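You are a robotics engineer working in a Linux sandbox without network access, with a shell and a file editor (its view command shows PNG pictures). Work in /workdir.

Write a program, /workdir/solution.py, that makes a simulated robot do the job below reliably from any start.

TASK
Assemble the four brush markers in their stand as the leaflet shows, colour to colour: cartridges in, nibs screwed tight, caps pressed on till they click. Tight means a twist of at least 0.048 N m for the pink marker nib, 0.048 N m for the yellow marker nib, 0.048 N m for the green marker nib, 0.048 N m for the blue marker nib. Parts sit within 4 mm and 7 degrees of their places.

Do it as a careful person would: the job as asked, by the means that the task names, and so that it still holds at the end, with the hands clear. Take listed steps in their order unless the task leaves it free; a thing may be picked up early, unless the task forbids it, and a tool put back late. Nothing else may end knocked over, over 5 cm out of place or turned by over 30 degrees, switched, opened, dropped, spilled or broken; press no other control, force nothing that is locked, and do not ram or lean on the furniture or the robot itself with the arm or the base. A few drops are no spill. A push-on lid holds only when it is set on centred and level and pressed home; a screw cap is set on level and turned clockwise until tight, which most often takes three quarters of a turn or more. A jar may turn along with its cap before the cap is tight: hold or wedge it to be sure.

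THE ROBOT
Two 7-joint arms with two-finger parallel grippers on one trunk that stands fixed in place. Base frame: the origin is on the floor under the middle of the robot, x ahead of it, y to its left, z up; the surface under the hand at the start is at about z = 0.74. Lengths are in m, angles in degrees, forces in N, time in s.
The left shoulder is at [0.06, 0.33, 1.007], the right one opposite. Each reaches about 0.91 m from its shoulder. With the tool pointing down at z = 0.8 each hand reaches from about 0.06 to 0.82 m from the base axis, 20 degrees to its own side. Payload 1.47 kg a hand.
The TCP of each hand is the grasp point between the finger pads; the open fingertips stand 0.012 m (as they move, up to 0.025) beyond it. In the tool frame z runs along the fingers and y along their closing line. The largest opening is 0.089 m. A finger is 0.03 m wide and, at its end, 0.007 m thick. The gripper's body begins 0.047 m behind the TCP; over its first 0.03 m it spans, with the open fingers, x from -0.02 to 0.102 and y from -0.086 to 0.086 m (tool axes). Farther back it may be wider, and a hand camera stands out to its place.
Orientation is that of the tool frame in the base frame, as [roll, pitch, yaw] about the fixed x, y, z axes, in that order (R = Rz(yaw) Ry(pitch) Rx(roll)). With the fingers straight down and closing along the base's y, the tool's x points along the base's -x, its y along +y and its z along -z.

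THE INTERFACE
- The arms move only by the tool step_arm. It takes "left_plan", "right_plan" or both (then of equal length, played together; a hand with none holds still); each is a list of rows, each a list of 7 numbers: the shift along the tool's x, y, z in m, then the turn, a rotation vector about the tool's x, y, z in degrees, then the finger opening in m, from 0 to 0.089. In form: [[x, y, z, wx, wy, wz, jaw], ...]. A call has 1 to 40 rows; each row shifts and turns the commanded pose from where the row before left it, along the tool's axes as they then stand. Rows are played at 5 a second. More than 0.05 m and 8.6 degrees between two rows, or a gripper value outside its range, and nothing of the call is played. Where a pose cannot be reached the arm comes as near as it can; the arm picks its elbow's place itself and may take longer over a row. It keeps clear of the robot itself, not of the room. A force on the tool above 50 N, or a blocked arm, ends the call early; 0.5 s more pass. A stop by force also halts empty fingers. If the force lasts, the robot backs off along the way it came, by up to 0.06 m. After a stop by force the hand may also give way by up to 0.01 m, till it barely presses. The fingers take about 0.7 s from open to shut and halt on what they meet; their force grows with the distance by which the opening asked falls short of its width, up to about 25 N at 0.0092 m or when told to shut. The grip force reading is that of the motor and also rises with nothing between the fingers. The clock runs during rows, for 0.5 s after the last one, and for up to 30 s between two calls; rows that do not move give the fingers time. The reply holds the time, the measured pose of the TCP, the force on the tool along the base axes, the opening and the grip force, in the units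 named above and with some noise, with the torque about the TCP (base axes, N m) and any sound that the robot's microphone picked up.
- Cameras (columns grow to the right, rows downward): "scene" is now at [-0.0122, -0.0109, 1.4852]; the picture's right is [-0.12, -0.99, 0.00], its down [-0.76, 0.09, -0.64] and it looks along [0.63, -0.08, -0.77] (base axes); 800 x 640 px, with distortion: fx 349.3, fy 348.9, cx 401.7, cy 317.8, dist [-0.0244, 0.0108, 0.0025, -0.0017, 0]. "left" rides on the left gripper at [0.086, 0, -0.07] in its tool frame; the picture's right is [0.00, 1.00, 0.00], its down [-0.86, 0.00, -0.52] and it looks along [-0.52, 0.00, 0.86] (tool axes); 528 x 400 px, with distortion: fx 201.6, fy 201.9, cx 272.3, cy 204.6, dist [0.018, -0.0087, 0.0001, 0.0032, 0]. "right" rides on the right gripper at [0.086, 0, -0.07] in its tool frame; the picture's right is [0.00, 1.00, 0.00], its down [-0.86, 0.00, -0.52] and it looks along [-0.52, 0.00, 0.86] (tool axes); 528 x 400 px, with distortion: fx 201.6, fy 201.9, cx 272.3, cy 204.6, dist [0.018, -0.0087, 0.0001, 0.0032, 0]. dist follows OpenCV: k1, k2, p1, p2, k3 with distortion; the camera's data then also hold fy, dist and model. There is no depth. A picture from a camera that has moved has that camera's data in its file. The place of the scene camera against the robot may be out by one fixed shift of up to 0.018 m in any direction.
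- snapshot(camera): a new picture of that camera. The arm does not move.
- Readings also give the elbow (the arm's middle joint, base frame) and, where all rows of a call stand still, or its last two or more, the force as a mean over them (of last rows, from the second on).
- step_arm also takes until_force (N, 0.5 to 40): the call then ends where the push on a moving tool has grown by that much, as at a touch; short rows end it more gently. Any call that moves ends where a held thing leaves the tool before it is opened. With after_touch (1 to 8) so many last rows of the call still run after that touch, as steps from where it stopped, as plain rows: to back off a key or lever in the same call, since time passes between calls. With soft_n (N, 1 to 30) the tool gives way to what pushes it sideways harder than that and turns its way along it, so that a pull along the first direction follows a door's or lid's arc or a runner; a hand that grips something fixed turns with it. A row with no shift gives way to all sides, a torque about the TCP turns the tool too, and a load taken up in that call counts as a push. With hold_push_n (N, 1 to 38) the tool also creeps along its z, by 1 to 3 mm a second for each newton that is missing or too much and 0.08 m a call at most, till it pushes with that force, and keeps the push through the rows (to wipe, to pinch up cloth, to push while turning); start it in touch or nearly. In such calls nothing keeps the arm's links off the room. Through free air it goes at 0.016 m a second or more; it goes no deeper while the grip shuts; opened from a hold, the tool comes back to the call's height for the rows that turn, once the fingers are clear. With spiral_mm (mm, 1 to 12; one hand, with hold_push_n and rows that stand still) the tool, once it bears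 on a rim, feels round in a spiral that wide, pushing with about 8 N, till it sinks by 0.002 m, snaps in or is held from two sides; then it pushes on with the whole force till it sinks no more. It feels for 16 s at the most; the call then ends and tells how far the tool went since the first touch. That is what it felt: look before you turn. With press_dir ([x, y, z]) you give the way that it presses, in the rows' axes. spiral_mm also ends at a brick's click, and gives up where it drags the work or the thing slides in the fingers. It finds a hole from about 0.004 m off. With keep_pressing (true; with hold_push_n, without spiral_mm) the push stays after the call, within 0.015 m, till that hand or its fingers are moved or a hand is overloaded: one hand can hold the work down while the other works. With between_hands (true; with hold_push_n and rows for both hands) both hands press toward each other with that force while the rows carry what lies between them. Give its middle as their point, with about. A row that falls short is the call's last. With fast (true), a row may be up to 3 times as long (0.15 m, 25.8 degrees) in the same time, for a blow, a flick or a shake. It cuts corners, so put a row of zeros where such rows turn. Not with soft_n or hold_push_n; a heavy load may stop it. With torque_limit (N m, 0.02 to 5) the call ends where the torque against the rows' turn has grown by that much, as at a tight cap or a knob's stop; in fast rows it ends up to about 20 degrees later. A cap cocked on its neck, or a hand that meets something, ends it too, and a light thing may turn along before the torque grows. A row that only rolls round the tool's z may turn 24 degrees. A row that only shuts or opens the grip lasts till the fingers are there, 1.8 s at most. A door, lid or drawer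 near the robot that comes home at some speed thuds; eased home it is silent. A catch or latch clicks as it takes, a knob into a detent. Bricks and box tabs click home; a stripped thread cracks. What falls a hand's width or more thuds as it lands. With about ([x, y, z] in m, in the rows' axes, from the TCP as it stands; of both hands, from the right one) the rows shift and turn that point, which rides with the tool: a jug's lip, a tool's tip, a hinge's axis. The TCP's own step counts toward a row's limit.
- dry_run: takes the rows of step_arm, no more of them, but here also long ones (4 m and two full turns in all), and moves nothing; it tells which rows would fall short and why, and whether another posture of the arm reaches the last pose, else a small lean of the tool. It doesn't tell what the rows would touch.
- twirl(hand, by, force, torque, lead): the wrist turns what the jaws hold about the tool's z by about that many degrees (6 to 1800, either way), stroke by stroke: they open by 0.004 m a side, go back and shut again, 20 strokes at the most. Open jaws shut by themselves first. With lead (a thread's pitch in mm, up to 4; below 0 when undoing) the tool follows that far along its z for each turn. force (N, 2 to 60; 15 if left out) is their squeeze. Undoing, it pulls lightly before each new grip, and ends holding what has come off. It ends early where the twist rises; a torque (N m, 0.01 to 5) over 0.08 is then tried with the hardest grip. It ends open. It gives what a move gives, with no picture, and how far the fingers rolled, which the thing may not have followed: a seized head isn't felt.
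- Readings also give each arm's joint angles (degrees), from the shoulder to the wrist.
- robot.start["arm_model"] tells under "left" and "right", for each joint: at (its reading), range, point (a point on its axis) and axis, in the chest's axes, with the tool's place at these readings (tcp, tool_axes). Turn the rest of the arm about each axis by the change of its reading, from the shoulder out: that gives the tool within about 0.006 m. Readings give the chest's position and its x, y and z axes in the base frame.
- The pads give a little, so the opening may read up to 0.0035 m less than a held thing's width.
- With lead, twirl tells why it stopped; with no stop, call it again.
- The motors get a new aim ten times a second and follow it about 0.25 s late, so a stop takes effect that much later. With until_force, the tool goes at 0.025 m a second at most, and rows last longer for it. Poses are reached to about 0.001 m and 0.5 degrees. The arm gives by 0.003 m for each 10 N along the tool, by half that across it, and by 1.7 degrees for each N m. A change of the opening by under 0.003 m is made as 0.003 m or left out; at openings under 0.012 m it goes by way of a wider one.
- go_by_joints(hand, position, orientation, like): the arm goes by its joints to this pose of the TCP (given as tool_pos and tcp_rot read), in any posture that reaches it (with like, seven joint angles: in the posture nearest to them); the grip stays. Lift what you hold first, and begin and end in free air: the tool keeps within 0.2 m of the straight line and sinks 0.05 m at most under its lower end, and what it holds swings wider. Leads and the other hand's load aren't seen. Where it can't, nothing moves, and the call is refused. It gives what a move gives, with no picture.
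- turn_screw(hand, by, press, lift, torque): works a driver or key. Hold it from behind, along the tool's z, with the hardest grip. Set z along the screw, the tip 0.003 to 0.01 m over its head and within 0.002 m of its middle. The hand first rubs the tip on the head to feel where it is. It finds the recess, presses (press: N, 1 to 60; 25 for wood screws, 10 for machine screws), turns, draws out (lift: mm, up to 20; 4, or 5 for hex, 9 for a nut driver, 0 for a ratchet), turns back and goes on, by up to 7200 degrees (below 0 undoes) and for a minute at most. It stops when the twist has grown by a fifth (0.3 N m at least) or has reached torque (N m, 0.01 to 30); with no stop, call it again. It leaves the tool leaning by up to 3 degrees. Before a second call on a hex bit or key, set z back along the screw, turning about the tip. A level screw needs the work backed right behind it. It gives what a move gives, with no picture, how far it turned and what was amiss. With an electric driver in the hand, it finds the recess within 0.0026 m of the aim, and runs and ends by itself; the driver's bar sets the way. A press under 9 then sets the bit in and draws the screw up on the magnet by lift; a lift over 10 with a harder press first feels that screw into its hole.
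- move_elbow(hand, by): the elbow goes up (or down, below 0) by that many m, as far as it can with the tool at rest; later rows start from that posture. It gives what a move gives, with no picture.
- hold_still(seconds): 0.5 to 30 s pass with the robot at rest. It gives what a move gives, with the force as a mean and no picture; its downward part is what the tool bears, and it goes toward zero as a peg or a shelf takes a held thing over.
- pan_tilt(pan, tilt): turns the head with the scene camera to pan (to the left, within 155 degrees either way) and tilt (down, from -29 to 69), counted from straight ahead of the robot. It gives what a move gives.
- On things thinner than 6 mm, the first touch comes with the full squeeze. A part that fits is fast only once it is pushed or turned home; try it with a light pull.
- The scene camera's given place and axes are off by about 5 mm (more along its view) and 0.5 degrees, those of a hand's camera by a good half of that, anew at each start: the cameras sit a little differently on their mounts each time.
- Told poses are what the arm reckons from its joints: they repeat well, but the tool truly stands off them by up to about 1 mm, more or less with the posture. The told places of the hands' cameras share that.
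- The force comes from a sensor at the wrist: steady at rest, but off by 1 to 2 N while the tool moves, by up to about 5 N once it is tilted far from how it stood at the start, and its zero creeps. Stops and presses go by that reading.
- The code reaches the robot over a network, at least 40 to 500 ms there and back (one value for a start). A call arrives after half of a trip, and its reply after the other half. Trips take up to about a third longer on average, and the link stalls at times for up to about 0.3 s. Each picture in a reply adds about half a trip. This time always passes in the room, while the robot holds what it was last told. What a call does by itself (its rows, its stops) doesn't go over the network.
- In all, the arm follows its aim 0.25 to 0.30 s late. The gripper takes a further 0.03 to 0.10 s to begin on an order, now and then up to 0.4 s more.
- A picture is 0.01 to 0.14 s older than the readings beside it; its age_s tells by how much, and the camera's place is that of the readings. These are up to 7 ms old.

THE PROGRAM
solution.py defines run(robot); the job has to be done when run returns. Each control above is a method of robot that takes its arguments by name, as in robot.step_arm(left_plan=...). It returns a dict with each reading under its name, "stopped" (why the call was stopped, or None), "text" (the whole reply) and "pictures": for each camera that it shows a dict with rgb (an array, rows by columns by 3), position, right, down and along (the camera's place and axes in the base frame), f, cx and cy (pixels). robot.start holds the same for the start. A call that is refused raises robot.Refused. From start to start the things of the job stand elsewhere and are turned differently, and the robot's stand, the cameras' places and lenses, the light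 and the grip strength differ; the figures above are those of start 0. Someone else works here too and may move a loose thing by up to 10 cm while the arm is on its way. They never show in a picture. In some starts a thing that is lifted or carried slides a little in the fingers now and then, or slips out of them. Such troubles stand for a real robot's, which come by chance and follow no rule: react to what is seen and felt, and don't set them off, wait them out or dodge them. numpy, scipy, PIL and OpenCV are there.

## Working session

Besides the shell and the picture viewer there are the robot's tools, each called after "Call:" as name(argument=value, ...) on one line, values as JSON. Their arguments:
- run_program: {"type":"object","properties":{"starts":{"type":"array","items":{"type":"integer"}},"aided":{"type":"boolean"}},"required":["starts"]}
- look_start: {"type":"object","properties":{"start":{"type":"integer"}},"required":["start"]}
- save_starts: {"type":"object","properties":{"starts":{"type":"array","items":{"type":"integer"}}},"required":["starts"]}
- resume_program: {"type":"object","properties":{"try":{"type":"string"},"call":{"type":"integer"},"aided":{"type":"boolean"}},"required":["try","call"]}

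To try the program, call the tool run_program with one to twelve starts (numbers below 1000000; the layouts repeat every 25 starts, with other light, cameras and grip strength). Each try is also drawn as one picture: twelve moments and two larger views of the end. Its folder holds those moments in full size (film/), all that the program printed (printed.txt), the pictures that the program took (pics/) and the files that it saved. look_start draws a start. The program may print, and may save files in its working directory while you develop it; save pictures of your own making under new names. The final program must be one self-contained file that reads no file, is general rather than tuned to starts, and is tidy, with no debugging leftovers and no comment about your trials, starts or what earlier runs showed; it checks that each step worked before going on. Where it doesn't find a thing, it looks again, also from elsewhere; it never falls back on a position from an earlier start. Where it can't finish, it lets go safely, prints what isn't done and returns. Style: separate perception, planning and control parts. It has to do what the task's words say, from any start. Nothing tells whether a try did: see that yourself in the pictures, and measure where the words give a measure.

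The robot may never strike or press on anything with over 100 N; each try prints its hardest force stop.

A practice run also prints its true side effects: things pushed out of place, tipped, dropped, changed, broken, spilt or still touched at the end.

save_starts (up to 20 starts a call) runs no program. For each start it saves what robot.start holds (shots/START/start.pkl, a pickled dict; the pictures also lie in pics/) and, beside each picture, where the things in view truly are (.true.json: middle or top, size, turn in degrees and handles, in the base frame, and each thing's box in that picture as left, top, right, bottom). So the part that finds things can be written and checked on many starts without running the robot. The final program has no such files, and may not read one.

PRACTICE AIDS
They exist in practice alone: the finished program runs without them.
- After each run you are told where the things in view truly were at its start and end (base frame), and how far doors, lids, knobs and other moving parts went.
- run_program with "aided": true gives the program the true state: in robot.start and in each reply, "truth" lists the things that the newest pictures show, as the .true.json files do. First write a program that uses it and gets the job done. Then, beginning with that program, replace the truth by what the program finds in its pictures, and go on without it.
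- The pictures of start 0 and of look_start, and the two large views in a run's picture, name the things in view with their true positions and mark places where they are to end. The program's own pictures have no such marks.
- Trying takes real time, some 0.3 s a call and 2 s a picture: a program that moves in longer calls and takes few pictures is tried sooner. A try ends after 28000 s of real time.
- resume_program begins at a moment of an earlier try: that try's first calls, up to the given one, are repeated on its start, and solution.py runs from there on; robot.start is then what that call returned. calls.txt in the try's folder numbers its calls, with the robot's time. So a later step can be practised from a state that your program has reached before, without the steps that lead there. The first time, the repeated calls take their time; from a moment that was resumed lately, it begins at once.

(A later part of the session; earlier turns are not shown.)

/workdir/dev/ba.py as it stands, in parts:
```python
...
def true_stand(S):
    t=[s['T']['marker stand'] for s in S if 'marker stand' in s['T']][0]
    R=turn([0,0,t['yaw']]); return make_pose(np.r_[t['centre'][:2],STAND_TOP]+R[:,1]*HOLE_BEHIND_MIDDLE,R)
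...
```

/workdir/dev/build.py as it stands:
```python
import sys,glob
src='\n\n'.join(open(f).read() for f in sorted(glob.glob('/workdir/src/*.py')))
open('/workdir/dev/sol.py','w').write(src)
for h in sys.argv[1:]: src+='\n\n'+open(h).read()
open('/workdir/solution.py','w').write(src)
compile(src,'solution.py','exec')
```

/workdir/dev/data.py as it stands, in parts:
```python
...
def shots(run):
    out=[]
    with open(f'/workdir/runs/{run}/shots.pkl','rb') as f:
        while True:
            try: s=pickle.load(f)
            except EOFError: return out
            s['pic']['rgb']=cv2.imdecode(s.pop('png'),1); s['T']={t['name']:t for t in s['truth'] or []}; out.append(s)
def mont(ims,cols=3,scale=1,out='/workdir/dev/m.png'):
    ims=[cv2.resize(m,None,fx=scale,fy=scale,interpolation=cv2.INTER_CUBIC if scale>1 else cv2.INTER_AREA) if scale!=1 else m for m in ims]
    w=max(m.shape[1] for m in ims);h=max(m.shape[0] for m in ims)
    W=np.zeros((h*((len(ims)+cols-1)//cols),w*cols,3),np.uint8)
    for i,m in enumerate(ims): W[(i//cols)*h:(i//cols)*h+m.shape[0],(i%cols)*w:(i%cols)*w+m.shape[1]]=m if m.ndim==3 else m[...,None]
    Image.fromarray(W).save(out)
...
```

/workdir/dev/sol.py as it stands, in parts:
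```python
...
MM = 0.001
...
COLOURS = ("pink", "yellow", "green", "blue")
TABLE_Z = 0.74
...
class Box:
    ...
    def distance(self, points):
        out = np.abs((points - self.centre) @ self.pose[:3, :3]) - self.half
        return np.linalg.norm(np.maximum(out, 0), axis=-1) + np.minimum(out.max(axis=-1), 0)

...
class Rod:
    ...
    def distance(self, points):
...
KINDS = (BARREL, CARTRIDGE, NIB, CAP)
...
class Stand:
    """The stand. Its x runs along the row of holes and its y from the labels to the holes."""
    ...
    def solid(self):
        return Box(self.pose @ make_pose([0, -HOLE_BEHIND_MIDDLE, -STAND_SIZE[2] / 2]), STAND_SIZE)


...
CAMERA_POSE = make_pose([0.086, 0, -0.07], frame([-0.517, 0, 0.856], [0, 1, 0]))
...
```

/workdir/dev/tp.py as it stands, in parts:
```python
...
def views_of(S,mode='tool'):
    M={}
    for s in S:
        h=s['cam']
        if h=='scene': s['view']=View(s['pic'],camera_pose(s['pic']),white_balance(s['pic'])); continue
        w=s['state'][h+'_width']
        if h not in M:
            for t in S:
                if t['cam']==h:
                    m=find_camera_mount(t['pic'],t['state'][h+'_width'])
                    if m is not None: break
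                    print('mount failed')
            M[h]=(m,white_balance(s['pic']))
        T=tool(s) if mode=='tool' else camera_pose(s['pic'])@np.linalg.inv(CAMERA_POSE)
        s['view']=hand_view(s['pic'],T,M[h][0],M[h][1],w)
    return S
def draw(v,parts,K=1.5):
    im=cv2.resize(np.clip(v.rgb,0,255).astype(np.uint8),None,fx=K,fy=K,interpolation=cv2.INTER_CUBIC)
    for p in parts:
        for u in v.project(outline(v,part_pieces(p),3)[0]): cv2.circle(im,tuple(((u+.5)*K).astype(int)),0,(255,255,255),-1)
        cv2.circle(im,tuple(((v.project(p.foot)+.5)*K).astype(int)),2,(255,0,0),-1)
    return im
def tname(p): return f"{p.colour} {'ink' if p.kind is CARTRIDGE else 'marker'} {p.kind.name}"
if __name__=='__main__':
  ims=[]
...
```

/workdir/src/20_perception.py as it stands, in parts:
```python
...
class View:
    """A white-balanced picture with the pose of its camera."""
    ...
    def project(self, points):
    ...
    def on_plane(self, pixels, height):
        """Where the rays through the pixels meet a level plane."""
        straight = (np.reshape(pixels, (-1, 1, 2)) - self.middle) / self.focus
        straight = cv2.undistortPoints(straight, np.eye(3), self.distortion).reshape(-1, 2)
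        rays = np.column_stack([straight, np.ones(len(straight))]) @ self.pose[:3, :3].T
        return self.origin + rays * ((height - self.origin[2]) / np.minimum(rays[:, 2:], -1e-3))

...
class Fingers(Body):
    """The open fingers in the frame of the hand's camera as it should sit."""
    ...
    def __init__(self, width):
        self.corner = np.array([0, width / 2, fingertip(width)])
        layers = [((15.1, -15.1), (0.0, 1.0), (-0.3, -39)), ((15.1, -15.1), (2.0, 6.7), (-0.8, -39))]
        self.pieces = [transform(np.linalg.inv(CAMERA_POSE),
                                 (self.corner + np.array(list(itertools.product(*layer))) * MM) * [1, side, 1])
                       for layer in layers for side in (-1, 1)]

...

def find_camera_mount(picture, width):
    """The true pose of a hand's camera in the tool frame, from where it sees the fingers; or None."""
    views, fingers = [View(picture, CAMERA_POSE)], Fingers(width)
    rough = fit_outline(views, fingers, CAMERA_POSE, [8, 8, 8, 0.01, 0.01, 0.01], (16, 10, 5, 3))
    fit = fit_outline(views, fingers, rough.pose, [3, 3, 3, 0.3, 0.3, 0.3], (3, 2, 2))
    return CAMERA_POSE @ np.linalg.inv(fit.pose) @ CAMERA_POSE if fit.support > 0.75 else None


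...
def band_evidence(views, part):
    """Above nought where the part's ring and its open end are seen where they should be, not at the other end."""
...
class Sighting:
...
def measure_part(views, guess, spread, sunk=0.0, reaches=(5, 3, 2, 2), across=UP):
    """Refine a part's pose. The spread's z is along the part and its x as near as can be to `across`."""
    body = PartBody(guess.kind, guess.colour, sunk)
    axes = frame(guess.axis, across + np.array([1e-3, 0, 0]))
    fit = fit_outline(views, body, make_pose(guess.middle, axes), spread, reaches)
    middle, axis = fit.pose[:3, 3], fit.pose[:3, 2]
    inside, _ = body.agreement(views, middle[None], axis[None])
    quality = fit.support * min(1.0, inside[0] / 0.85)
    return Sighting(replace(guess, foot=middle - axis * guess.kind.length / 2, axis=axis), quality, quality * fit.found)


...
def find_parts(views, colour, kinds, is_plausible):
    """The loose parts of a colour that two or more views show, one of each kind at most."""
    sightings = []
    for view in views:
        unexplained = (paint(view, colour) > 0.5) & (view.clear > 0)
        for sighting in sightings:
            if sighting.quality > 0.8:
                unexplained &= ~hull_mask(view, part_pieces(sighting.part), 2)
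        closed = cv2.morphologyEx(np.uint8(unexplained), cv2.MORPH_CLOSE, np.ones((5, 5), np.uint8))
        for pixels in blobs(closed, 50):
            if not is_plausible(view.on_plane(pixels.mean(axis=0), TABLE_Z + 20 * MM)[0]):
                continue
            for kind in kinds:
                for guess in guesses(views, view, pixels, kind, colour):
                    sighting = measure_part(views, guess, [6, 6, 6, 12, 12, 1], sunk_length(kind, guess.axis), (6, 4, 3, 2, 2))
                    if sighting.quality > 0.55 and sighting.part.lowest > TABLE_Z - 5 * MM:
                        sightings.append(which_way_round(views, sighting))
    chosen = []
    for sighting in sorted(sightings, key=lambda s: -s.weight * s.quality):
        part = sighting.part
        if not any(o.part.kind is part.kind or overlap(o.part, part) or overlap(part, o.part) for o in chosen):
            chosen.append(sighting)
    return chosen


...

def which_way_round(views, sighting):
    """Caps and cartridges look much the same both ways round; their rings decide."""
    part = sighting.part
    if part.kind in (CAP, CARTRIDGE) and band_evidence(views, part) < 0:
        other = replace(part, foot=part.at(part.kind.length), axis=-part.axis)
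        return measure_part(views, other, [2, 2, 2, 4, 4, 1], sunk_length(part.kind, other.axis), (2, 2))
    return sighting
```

View /workdir/dev/m.png

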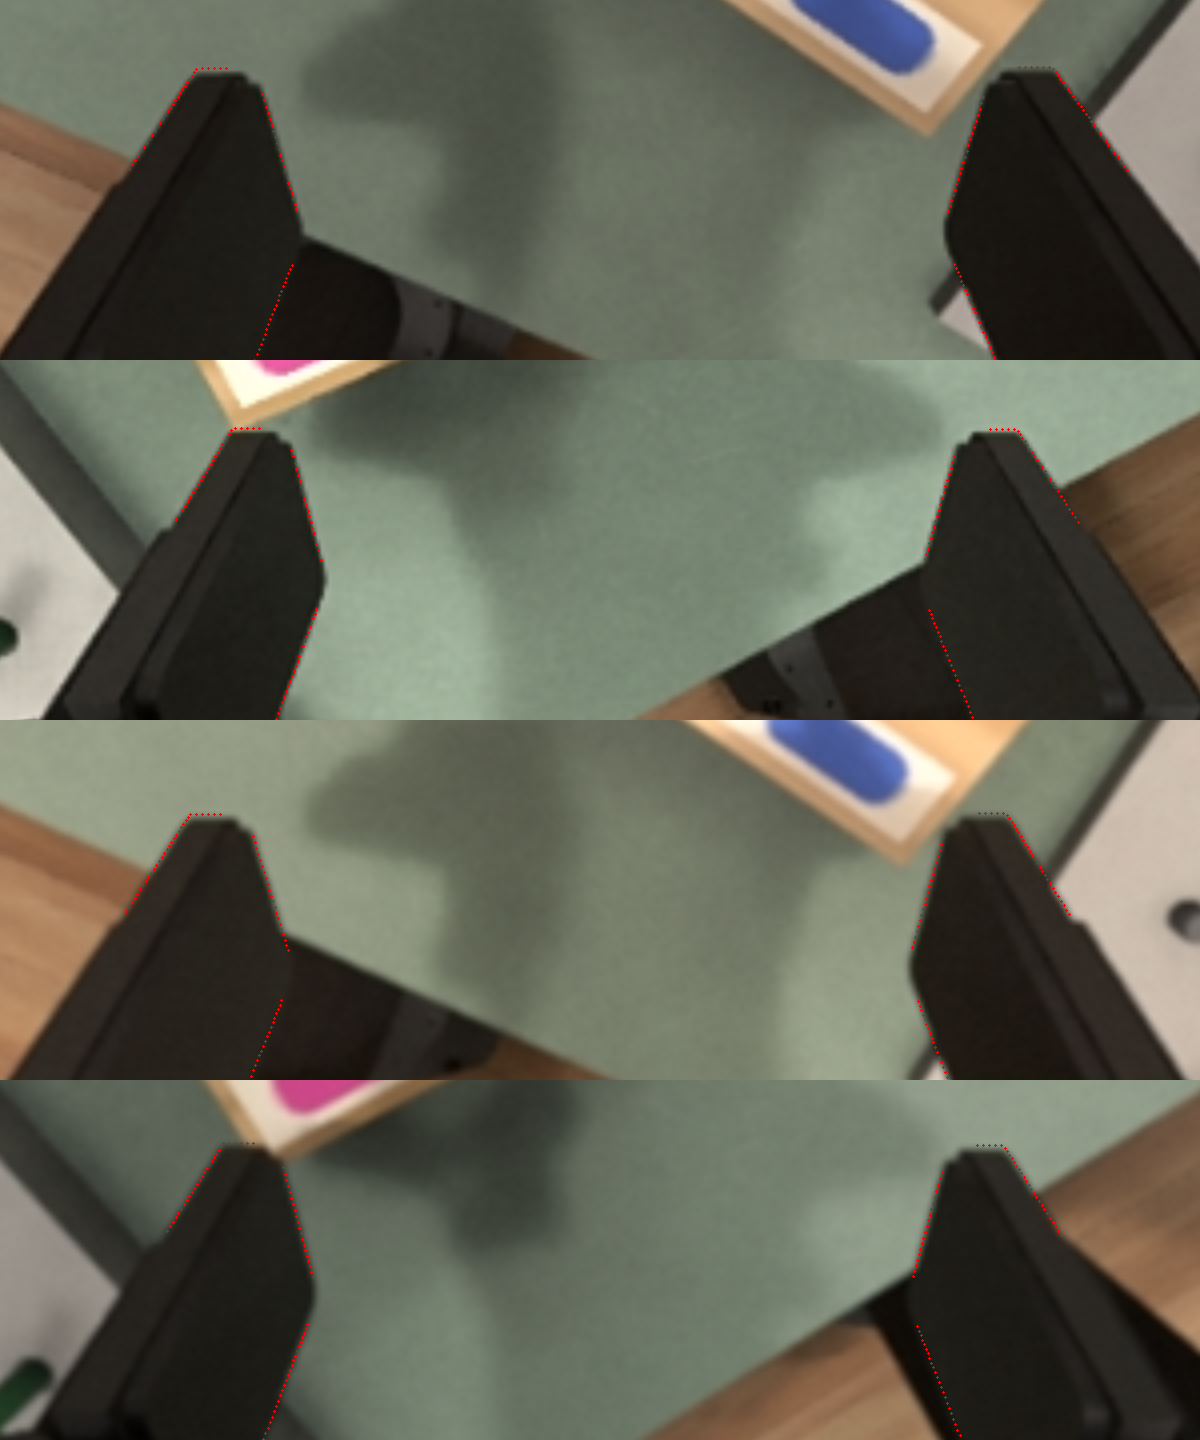

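```bash
cd /workdir && python3 - <<'E'
f='src/20_perception.py'; s=open(f).read()
s=s.replace("(2.0, 6.7), (-0.8, -39))]","(2.0, 6.7), (-1.7, -39))]").replace("if fit.support > 0.75 else None","if fit.support > 0.6 else None")
s=s.replace('''def find_camera_mount(picture, width):''','''def find_camera_mount(pictures, width):''').replace("views, fingers = [View(picture, CAMERA_POSE)], Fingers(width)","views, fingers = [View(picture, CAMERA_POSE) for picture in pictures], Fingers(width)")
# both directions are fitted, the ring adds to the quality
a=s.index("def which_way_round"); s=s[:a].rstrip()+"\n"
s=s.replace("sightings.append(which_way_round(views, sighting))","sightings.append(sighting)")
s=s.replace("    quality = fit.support * min(1.0, inside[0] / 0.85)\n    return Sighting(replace(guess, foot=middle - axis * guess.kind.length / 2, axis=axis), quality, quality * fit.found)",
"""    part = replace(guess, foot=middle - axis * guess.kind.length / 2, axis=axis)
    quality = fit.support * min(1.0, inside[0] / 0.9)
    return Sighting(part, quality, quality ** 2 * fit.found * (1 + np.clip(band_evidence(views, part), -0.5, 0.5)))""")
s=s.replace("key=lambda s: -s.weight * s.quality","key=lambda s: -s.weight")
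open(f,'w').write(s)
f='dev/tp.py'; s=open(f).read()
a=s.index("            for t in S:"); b=s.index("            M[h]=")
s=s[:a]+"            m=find_camera_mount([t['pic'] for t in S if t['cam']==h][:3],w)\n"+s[b:]
a=s.index("if __name__")
s=s[:a]+'''RUNS=sorted(r.split('/')[-1] for r in glob.glob('/workdir/runs/01[23]_*'))
def one(r,mode='tool'):
    S=views_of(shots(r),mode); T={}; out=[]
    for s in S: T.update(s['T'])
    st=true_stand(S); sb=Stand(st,COLOURS).solid()
    L=[s for s in S if s['tag'] in('barrels','carts','nibs','far')]
    for i,(a,b) in enumerate(zip(L,L[1:])):
        if a['tag']!=b['tag'] or (out and out[-1]['i']==i-1): continue
        V=[a['view'],b['view']]; mid=np.mean([v.on_plane(np.array([272.,130]),.76)[0] for v in V],0)
        ok=lambda p: sb.distance(p*[1,1,0]+[0,0,.76])>0 and p[0]<st[0,3]+.21 and np.linalg.norm((p-mid)[:2])<.16
        t=time.time(); F=[g for c in COLOURS for g in find_parts(V,c,KINDS,ok)]
        near=[n for n,t in T.items() if n.split()[0] in COLOURS and all(v.clear[int(np.clip(u[1],0,399)),int(np.clip(u[0],0,527))] and 25<u[0]<500 and 25<u[1]<215 for v in V for u in [v.project(np.array(t['centre']))]) and np.linalg.norm((t['centre']-mid)[:2])<.13]
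        out.append(dict(i=i,run=r,tag=a['tag'],F=F,T=T,V=V,near=near,t=time.time()-t,h=a['cam']))
    return out
if __name__=='__main__':
  from multiprocessing import Pool
  cv2.setNumThreads(1)
  with Pool(2) as P: R=sum(P.map(one,sys.argv[1:] or RUNS),[])
  ims=[];E={};n=0
  for o in R:
    if o['run'].startswith('012') and o['tag'] in('barrels','carts'): continue
    bad=[f'MISSING {k}' for k in o['near'] if k not in [tname(g.part) for g in o['F']]]
    for g in o['F']:
        p=g.part; t=o['T'].get(tname(p)); n+=1
        e=(p.middle-t['centre'])/MM if t else np.zeros(3); inner=tname(p) in o['near'] or not t
        if np.linalg.norm(e)>4 or (inner and g.quality<.7) or min(p.tilt,abs(p.tilt-90))>6:
            bad.append('%s%s q%.2f tilt%.0f low%.1f band%.2f %s'%('' if inner else '(edge) ',p,g.quality,p.tilt,(p.lowest-TABLE_Z)/MM,band_evidence(o['V'],p),e.round(1)))
        elif t and inner: E.setdefault(p.kind.name,[]).append(np.r_[e,g.quality,min(p.tilt,abs(p.tilt-90))])
    if bad: print(o['run'],o['tag'],'; '.join(bad)); ims+=[draw(v,[g.part for g in o['F']],1)[:300] for v in o['V'][:1]]
  for k,e in E.items(): print(k,len(e),'mean',np.mean(e,0),'sd',np.std(e,0))
  print(n,'time',np.mean([o['t'] for o in R]))
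  if ims: mont(ims[:12],3)
'''
open(f,'w').write(s)
E
python3 dev/build.py; cd dev; OMP_NUM_THREADS=1 python3 tp.py
```

```text
012_start1 nibs pink cap q1.00 tilt4 low4.2 band0.08 [-2.  -2.2 -3.6]; blue cap q0.84 tilt102 low-3.5 band-0.21 [0. 0. 0.]
012_start1 far green cap q0.77 tilt89 low7.3 band0.22 [-7.2  0.5 -1.3]
012_start17 nibs (edge) pink cap q0.78 tilt76 low-1.4 band0.43 [-3.   1.1 -5.6]; green cap q0.78 tilt82 low6.3 band0.58 [-1.9 -1.3  0.2]
012_start17 far green nib q0.91 tilt103 low-1.8 band0.91 [-0.3  0.2 -2.1]
012_start6 nibs (edge) pink cap q0.84 tilt98 low3.3 band0.62 [-3.1 -2.2 -3.4]; blue cap q0.85 tilt96 low5.0 band0.90 [0. 0. 0.]
012_start6 nibs pink cap q0.64 tilt88 low9.1 band0.23 [-4.4  3.   0.7]; green cap q0.69 tilt88 low14.1 band0.06 [-6.8  0.5  5.8]
013_start10 barrels MISSING yellow marker barrel; MISSING green marker barrel; pink barrel q0.55 tilt1 low2.7 band0.47 [-2.6  0.4 -0.7]; (edge) green cap q0.69 tilt27 low39.7 band-0.50 [ 90.6 646.9  44.4]; blue barrel q0.63 tilt0 low2.8 band0.28 [-2.3  0.8 -0.6]
013_start10 carts MISSING pink ink cartridge; MISSING yellow ink cartridge; MISSING green ink cartridge; MISSING blue ink cartridge; (edge) pink cap q0.99 tilt177 low16.7 band0.00 [-82.  775.5  19.6]; (edge) green cap q0.93 tilt170 low16.3 band0.00 [ 85.3 642.7  20. ]; blue cap q0.76 tilt177 low17.0 band0.00 [0. 0. 0.]
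013_start11 barrels MISSING yellow marker barrel; pink barrel q0.58 tilt0 low2.7 band0.51 [-1.2 -0.8 -0.7]; (edge) yellow cap q0.65 tilt22 low41.0 band-0.84 [ 16.4 476.2  45.6]; green barrel q0.61 tilt3 low2.3 band0.37 [-0.6  0.2 -0.8]; blue barrel q0.55 tilt0 low3.1 band0.27 [-1.2 -0.2 -0.3]
013_start11 carts MISSING pink ink cartridge; MISSING yellow ink cartridge; MISSING green ink cartridge; MISSING blue ink cartridge; pink cartridge q0.58 tilt180 low3.6 band0.35 [0. 0. 0.]; (edge) yellow cap q0.76 tilt178 low18.7 band0.00 [ 15.8 479.2  21.5]; green cartridge q0.69 tilt5 low4.1 band-0.34 [0. 0. 0.]
013_start11 nibs (edge) pink cap q0.84 tilt83 low5.8 band0.53 [-1.5 -0.3 -0.6]
013_start11 far (edge) pink nib q0.56 tilt21 low-4.3 band0.00 [  83.2 -169.9    7.7]
013_start12 barrels MISSING yellow marker barrel; pink barrel q0.58 tilt0 low3.9 band0.61 [-0.2  0.5  0.5]; pink cartridge q0.66 tilt176 low10.2 band0.27 [0. 0. 0.]; green barrel q0.60 tilt2 low3.9 band0.41 [0.1 1.8 0.7]; blue barrel q0.59 tilt1 low4.1 band0.36 [0.1 0.2 0.7]
013_start12 carts MISSING pink ink cartridge; MISSING yellow ink cartridge; MISSING green ink cartridge; MISSING blue ink cartridge; (edge) pink cap q1.00 tilt177 low19.5 band0.00 [-24.  666.1  22.5]; (edge) yellow cap q0.71 tilt177 low19.5 band0.00 [ 52.6 654.   22.5]; yellow cartridge q0.61 tilt1 low3.2 band-0.31 [0. 0. 0.]; (edge) green cap q0.99 tilt178 low18.7 band0.00 [ 85.  677.3  21.5]; blue cap q0.96 tilt178 low19.9 band0.00 [0. 0. 0.]; blue cartridge q0.70 tilt175 low3.7 band0.31 [0. 0. 0.]
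013_start12 nibs MISSING green marker nib; yellow cap q0.79 tilt90 low15.1 band0.44 [-1.1  4.3  6.2]; yellow nib q0.61 tilt0 low10.4 band0.12 [-1.8  1.2  1.9]
013_start15 barrels MISSING pink marker barrel; MISSING yellow marker barrel; MISSING green marker barrel; (edge) yellow cap q0.62 tilt48 low44.0 band-0.79 [ 69.  594.8  46.7]; (edge) green nib q0.58 tilt156 low27.4 band-0.01 [-51.4 639.2  35.6]; blue barrel q0.55 tilt0 low3.0 band0.31 [-1.3  0.7 -0.4]
013_start15 carts MISSING pink ink cartridge; MISSING yellow ink cartridge; MISSING green ink cartridge; MISSING blue ink cartridge; (edge) pink cap q0.94 tilt179 low14.7 band0.00 [147.  715.5  17.4]; pink cartridge q0.64 tilt180 low0.9 band0.31 [0. 0. 0.]; (edge) yellow barrel q0.55 tilt6 low-0.7 band0.00 [ 0.2  0.6 -3.4]; (edge) green cap q0.95 tilt180 low14.2 band0.00 [-71.4 789.2  16.7]; blue cap q0.76 tilt176 low14.9 band0.00 [0. 0. 0.]
013_start15 nibs (edge) yellow cap q0.86 tilt88 low3.8 band0.51 [-3.5 -1.2 -4.7]; green nib q0.78 tilt92 low5.1 band0.80 [-0.2  0.9 -4.3]; green cap q0.85 tilt87 low3.7 band0.73 [ 1.3 -2.4 -4.3]
013_start15 far (edge) yellow cap q0.77 tilt80 low5.5 band0.68 [ 0.4 -4.3 -0.2]; blue cap q0.73 tilt99 low5.3 band0.59 [0. 0. 0.]
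013_start20 barrels MISSING yellow marker barrel; MISSING green marker barrel; MISSING blue marker barrel; pink barrel q0.56 tilt0 low3.2 band0.58 [-0.8  0.  -0.2]
013_start20 carts MISSING pink ink cartridge; MISSING yellow ink cartridge; MISSING green ink cartridge; MISSING blue ink cartridge; (edge) pink cap q0.97 tilt178 low17.5 band0.00 [-83.  597.9  20.3]; pink cartridge q0.63 tilt180 low2.7 band0.38 [0. 0. 0.]; (edge) green cap q0.96 tilt1 low17.1 band0.00 [132.4 673.7  19.7]; blue cap q0.80 tilt177 low17.5 band0.00 [0. 0. 0.]
013_start20 nibs pink cap q0.59 tilt89 low7.5 band0.71 [ 0.6  2.1 -1.3]; (edge) yellow nib q0.70 tilt93 low5.8 band0.54 [-2.4  1.  -3.6]; (edge) green cap q0.81 tilt83 low0.9 band0.55 [-4.4  1.7 -5.8]; (edge) blue nib q0.82 tilt84 low8.5 band0.65 [0.2 1.1 2.2]
013_start20 far blue cap q1.00 tilt72 low0.5 band0.03 [0. 0. 0.]
013_start21 barrels pink barrel q0.56 tilt0 low3.7 band0.62 [-1.1  0.1  0.2]; yellow barrel q0.63 tilt2 low3.9 band0.84 [-1.  -0.6  0.7]; green barrel q0.57 tilt6 low2.8 band0.43 [0.6 3.6 0.1]; blue barrel q0.61 tilt0 low4.1 band0.33 [-1.8  0.2  0.6]
013_start21 carts MISSING pink ink cartridge; MISSING yellow ink cartridge; MISSING green ink cartridge; MISSING blue ink cartridge; pink cartridge q0.70 tilt180 low3.6 band0.33 [0. 0. 0.]; (edge) pink barrel q0.83 tilt9 low-1.0 band0.00 [-4.4 -1.2 -3.5]; yellow cartridge q0.66 tilt1 low2.7 band-0.34 [0. 0. 0.]; (edge) green cap q0.84 tilt95 low8.8 band0.00 [-28.2 715.1   0.9]; blue cap q0.79 tilt81 low7.7 band0.00 [0. 0. 0.]
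013_start21 nibs (edge) pink cap q0.77 tilt96 low-3.3 band-0.27 [ -3.2   4.8 -11. ]; (edge) yellow cap q0.82 tilt88 low5.4 band0.50 [-2.4  3.  -2.9]; (edge) green nib q0.71 tilt90 low5.7 band0.79 [-2.2  0.2 -3.5]
013_start21 nibs pink cap q0.80 tilt97 low0.4 band-0.29 [ 2.9  3.7 -6.8]
013_start21 far MISSING pink marker nib; MISSING pink marker cap; (edge) green nib q0.72 tilt90 low12.1 band0.76 [-0.3  3.2  3.1]
013_start4 barrels MISSING yellow marker barrel; MISSING green marker barrel; MISSING blue marker barrel; pink barrel q0.56 tilt0 low3.4 band0.55 [-1.1  0.3 -0. ]; (edge) yellow nib q0.56 tilt157 low27.2 band-0.00 [ 75.5 613.6  35.5]; (edge) green cap q0.60 tilt47 low44.0 band-0.22 [ 54.4 735.2  46.8]
013_start4 carts MISSING pink ink cartridge; MISSING yellow ink cartridge; MISSING green ink cartridge; MISSING blue ink cartridge; pink cartridge q0.65 tilt180 low1.5 band0.34 [0. 0. 0.]; (edge) pink cap q0.69 tilt177 low16.9 band0.00 [ 86.  618.1  19.9]; (edge) yellow cap q0.91 tilt1 low16.8 band0.00 [161.9 630.1  19.5]; green cartridge q0.68 tilt1 low2.0 band-0.33 [0. 0. 0.]; (edge) green cap q0.58 tilt170 low15.1 band0.00 [ 52.7 723.7  18.9]; blue cap q0.82 tilt175 low17.1 band0.00 [0. 0. 0.]; blue cartridge q0.63 tilt178 low2.2 band0.28 [0. 0. 0.]
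013_start4 nibs green cap q0.79 tilt89 low9.0 band0.37 [-5.5 -2.2  0.2]
013_start8 barrels MISSING yellow marker barrel; MISSING green marker barrel; MISSING blue marker barrel; pink barrel q0.61 tilt0 low4.8 band0.52 [-1.7 -0.6  1.3]; pink cartridge q0.66 tilt1 low5.0 band-0.33 [0. 0. 0.]; (edge) yellow nib q0.57 tilt158 low30.0 band-0.00 [-42.3 632.2  38.5]; (edge) green nib q0.59 tilt155 low30.1 band0.00 [150.2 782.3  38. ]
013_start8 carts MISSING pink ink cartridge; MISSING yellow ink cartridge; MISSING green ink cartridge; MISSING blue ink cartridge; (edge) pink cap q0.65 tilt178 low17.8 band0.00 [159.3 569.7  20.7]; (edge) yellow cap q0.86 tilt2 low17.9 band0.00 [ 26.8 600.   20.7]; yellow cartridge q0.61 tilt1 low1.7 band-0.36 [0. 0. 0.]; blue cap q0.83 tilt174 low17.7 band0.00 [0. 0. 0.]
013_start8 nibs yellow cap q0.86 tilt83 low-3.9 band0.22 [ -2.3  -1.2 -10.4]; blue cap q0.70 tilt89 low9.0 band0.58 [0. 0. 0.]
013_start8 nibs (edge) yellow cap q0.62 tilt86 low11.1 band0.44 [-2.7  1.5  3.4]; green cap q0.70 tilt86 low9.0 band0.81 [-5.9  0.3  1.3]
013_start8 far (edge) green nib q0.62 tilt96 low5.7 band0.74 [-0.1 -4.6 -4. ]
cap 26 mean [-1.11  0.38 -0.67  0.85  2.3 ] sd [0.89 0.78 1.19 0.06 1.48]
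nib 46 mean [-1.28  0.17 -0.17  0.87  1.2 ] sd [0.48 0.85 1.54 0.06 0.99]
238 time 4.156642697074196
```

```bash
cd /workdir; ls; ls dev src runs; wc -l src/* dev/*.py
```

```text
dev
pics
runs
shots
solution.py
src
start0
dev:
ba.py
base.py
build.py
cam.py
data.py
fing.py
kin.py
list.py
m.png
m2.png
mont.py
rec.py
sol.py
st0.py
survey.py
t.py
tp.py

runs:
003_start0
004_start0
005_start0
006_start0
007_start0
008_start0
009_start0
010_start0
011_start0
012_start1
012_start17
012_start6
013_start10
013_start11
013_start12
013_start15
013_start20
013_start21
013_start4
013_start8

src:
10_model.py
20_perception.py
30_planning.py
40_control.py
   259 src/10_model.py
   397 src/20_perception.py
   228 src/30_planning.py
    87 src/40_control.py
    37 dev/ba.py
    59 dev/base.py
     6 dev/build.py
    34 dev/cam.py
    18 dev/data.py
    41 dev/fing.py
    35 dev/kin.py
    10 dev/list.py
    15 dev/mont.py
    32 dev/rec.py
   977 dev/sol.py
     1 dev/st0.py
    56 dev/survey.py
    14 dev/t.py
    53 dev/tp.py
  2359 total
```

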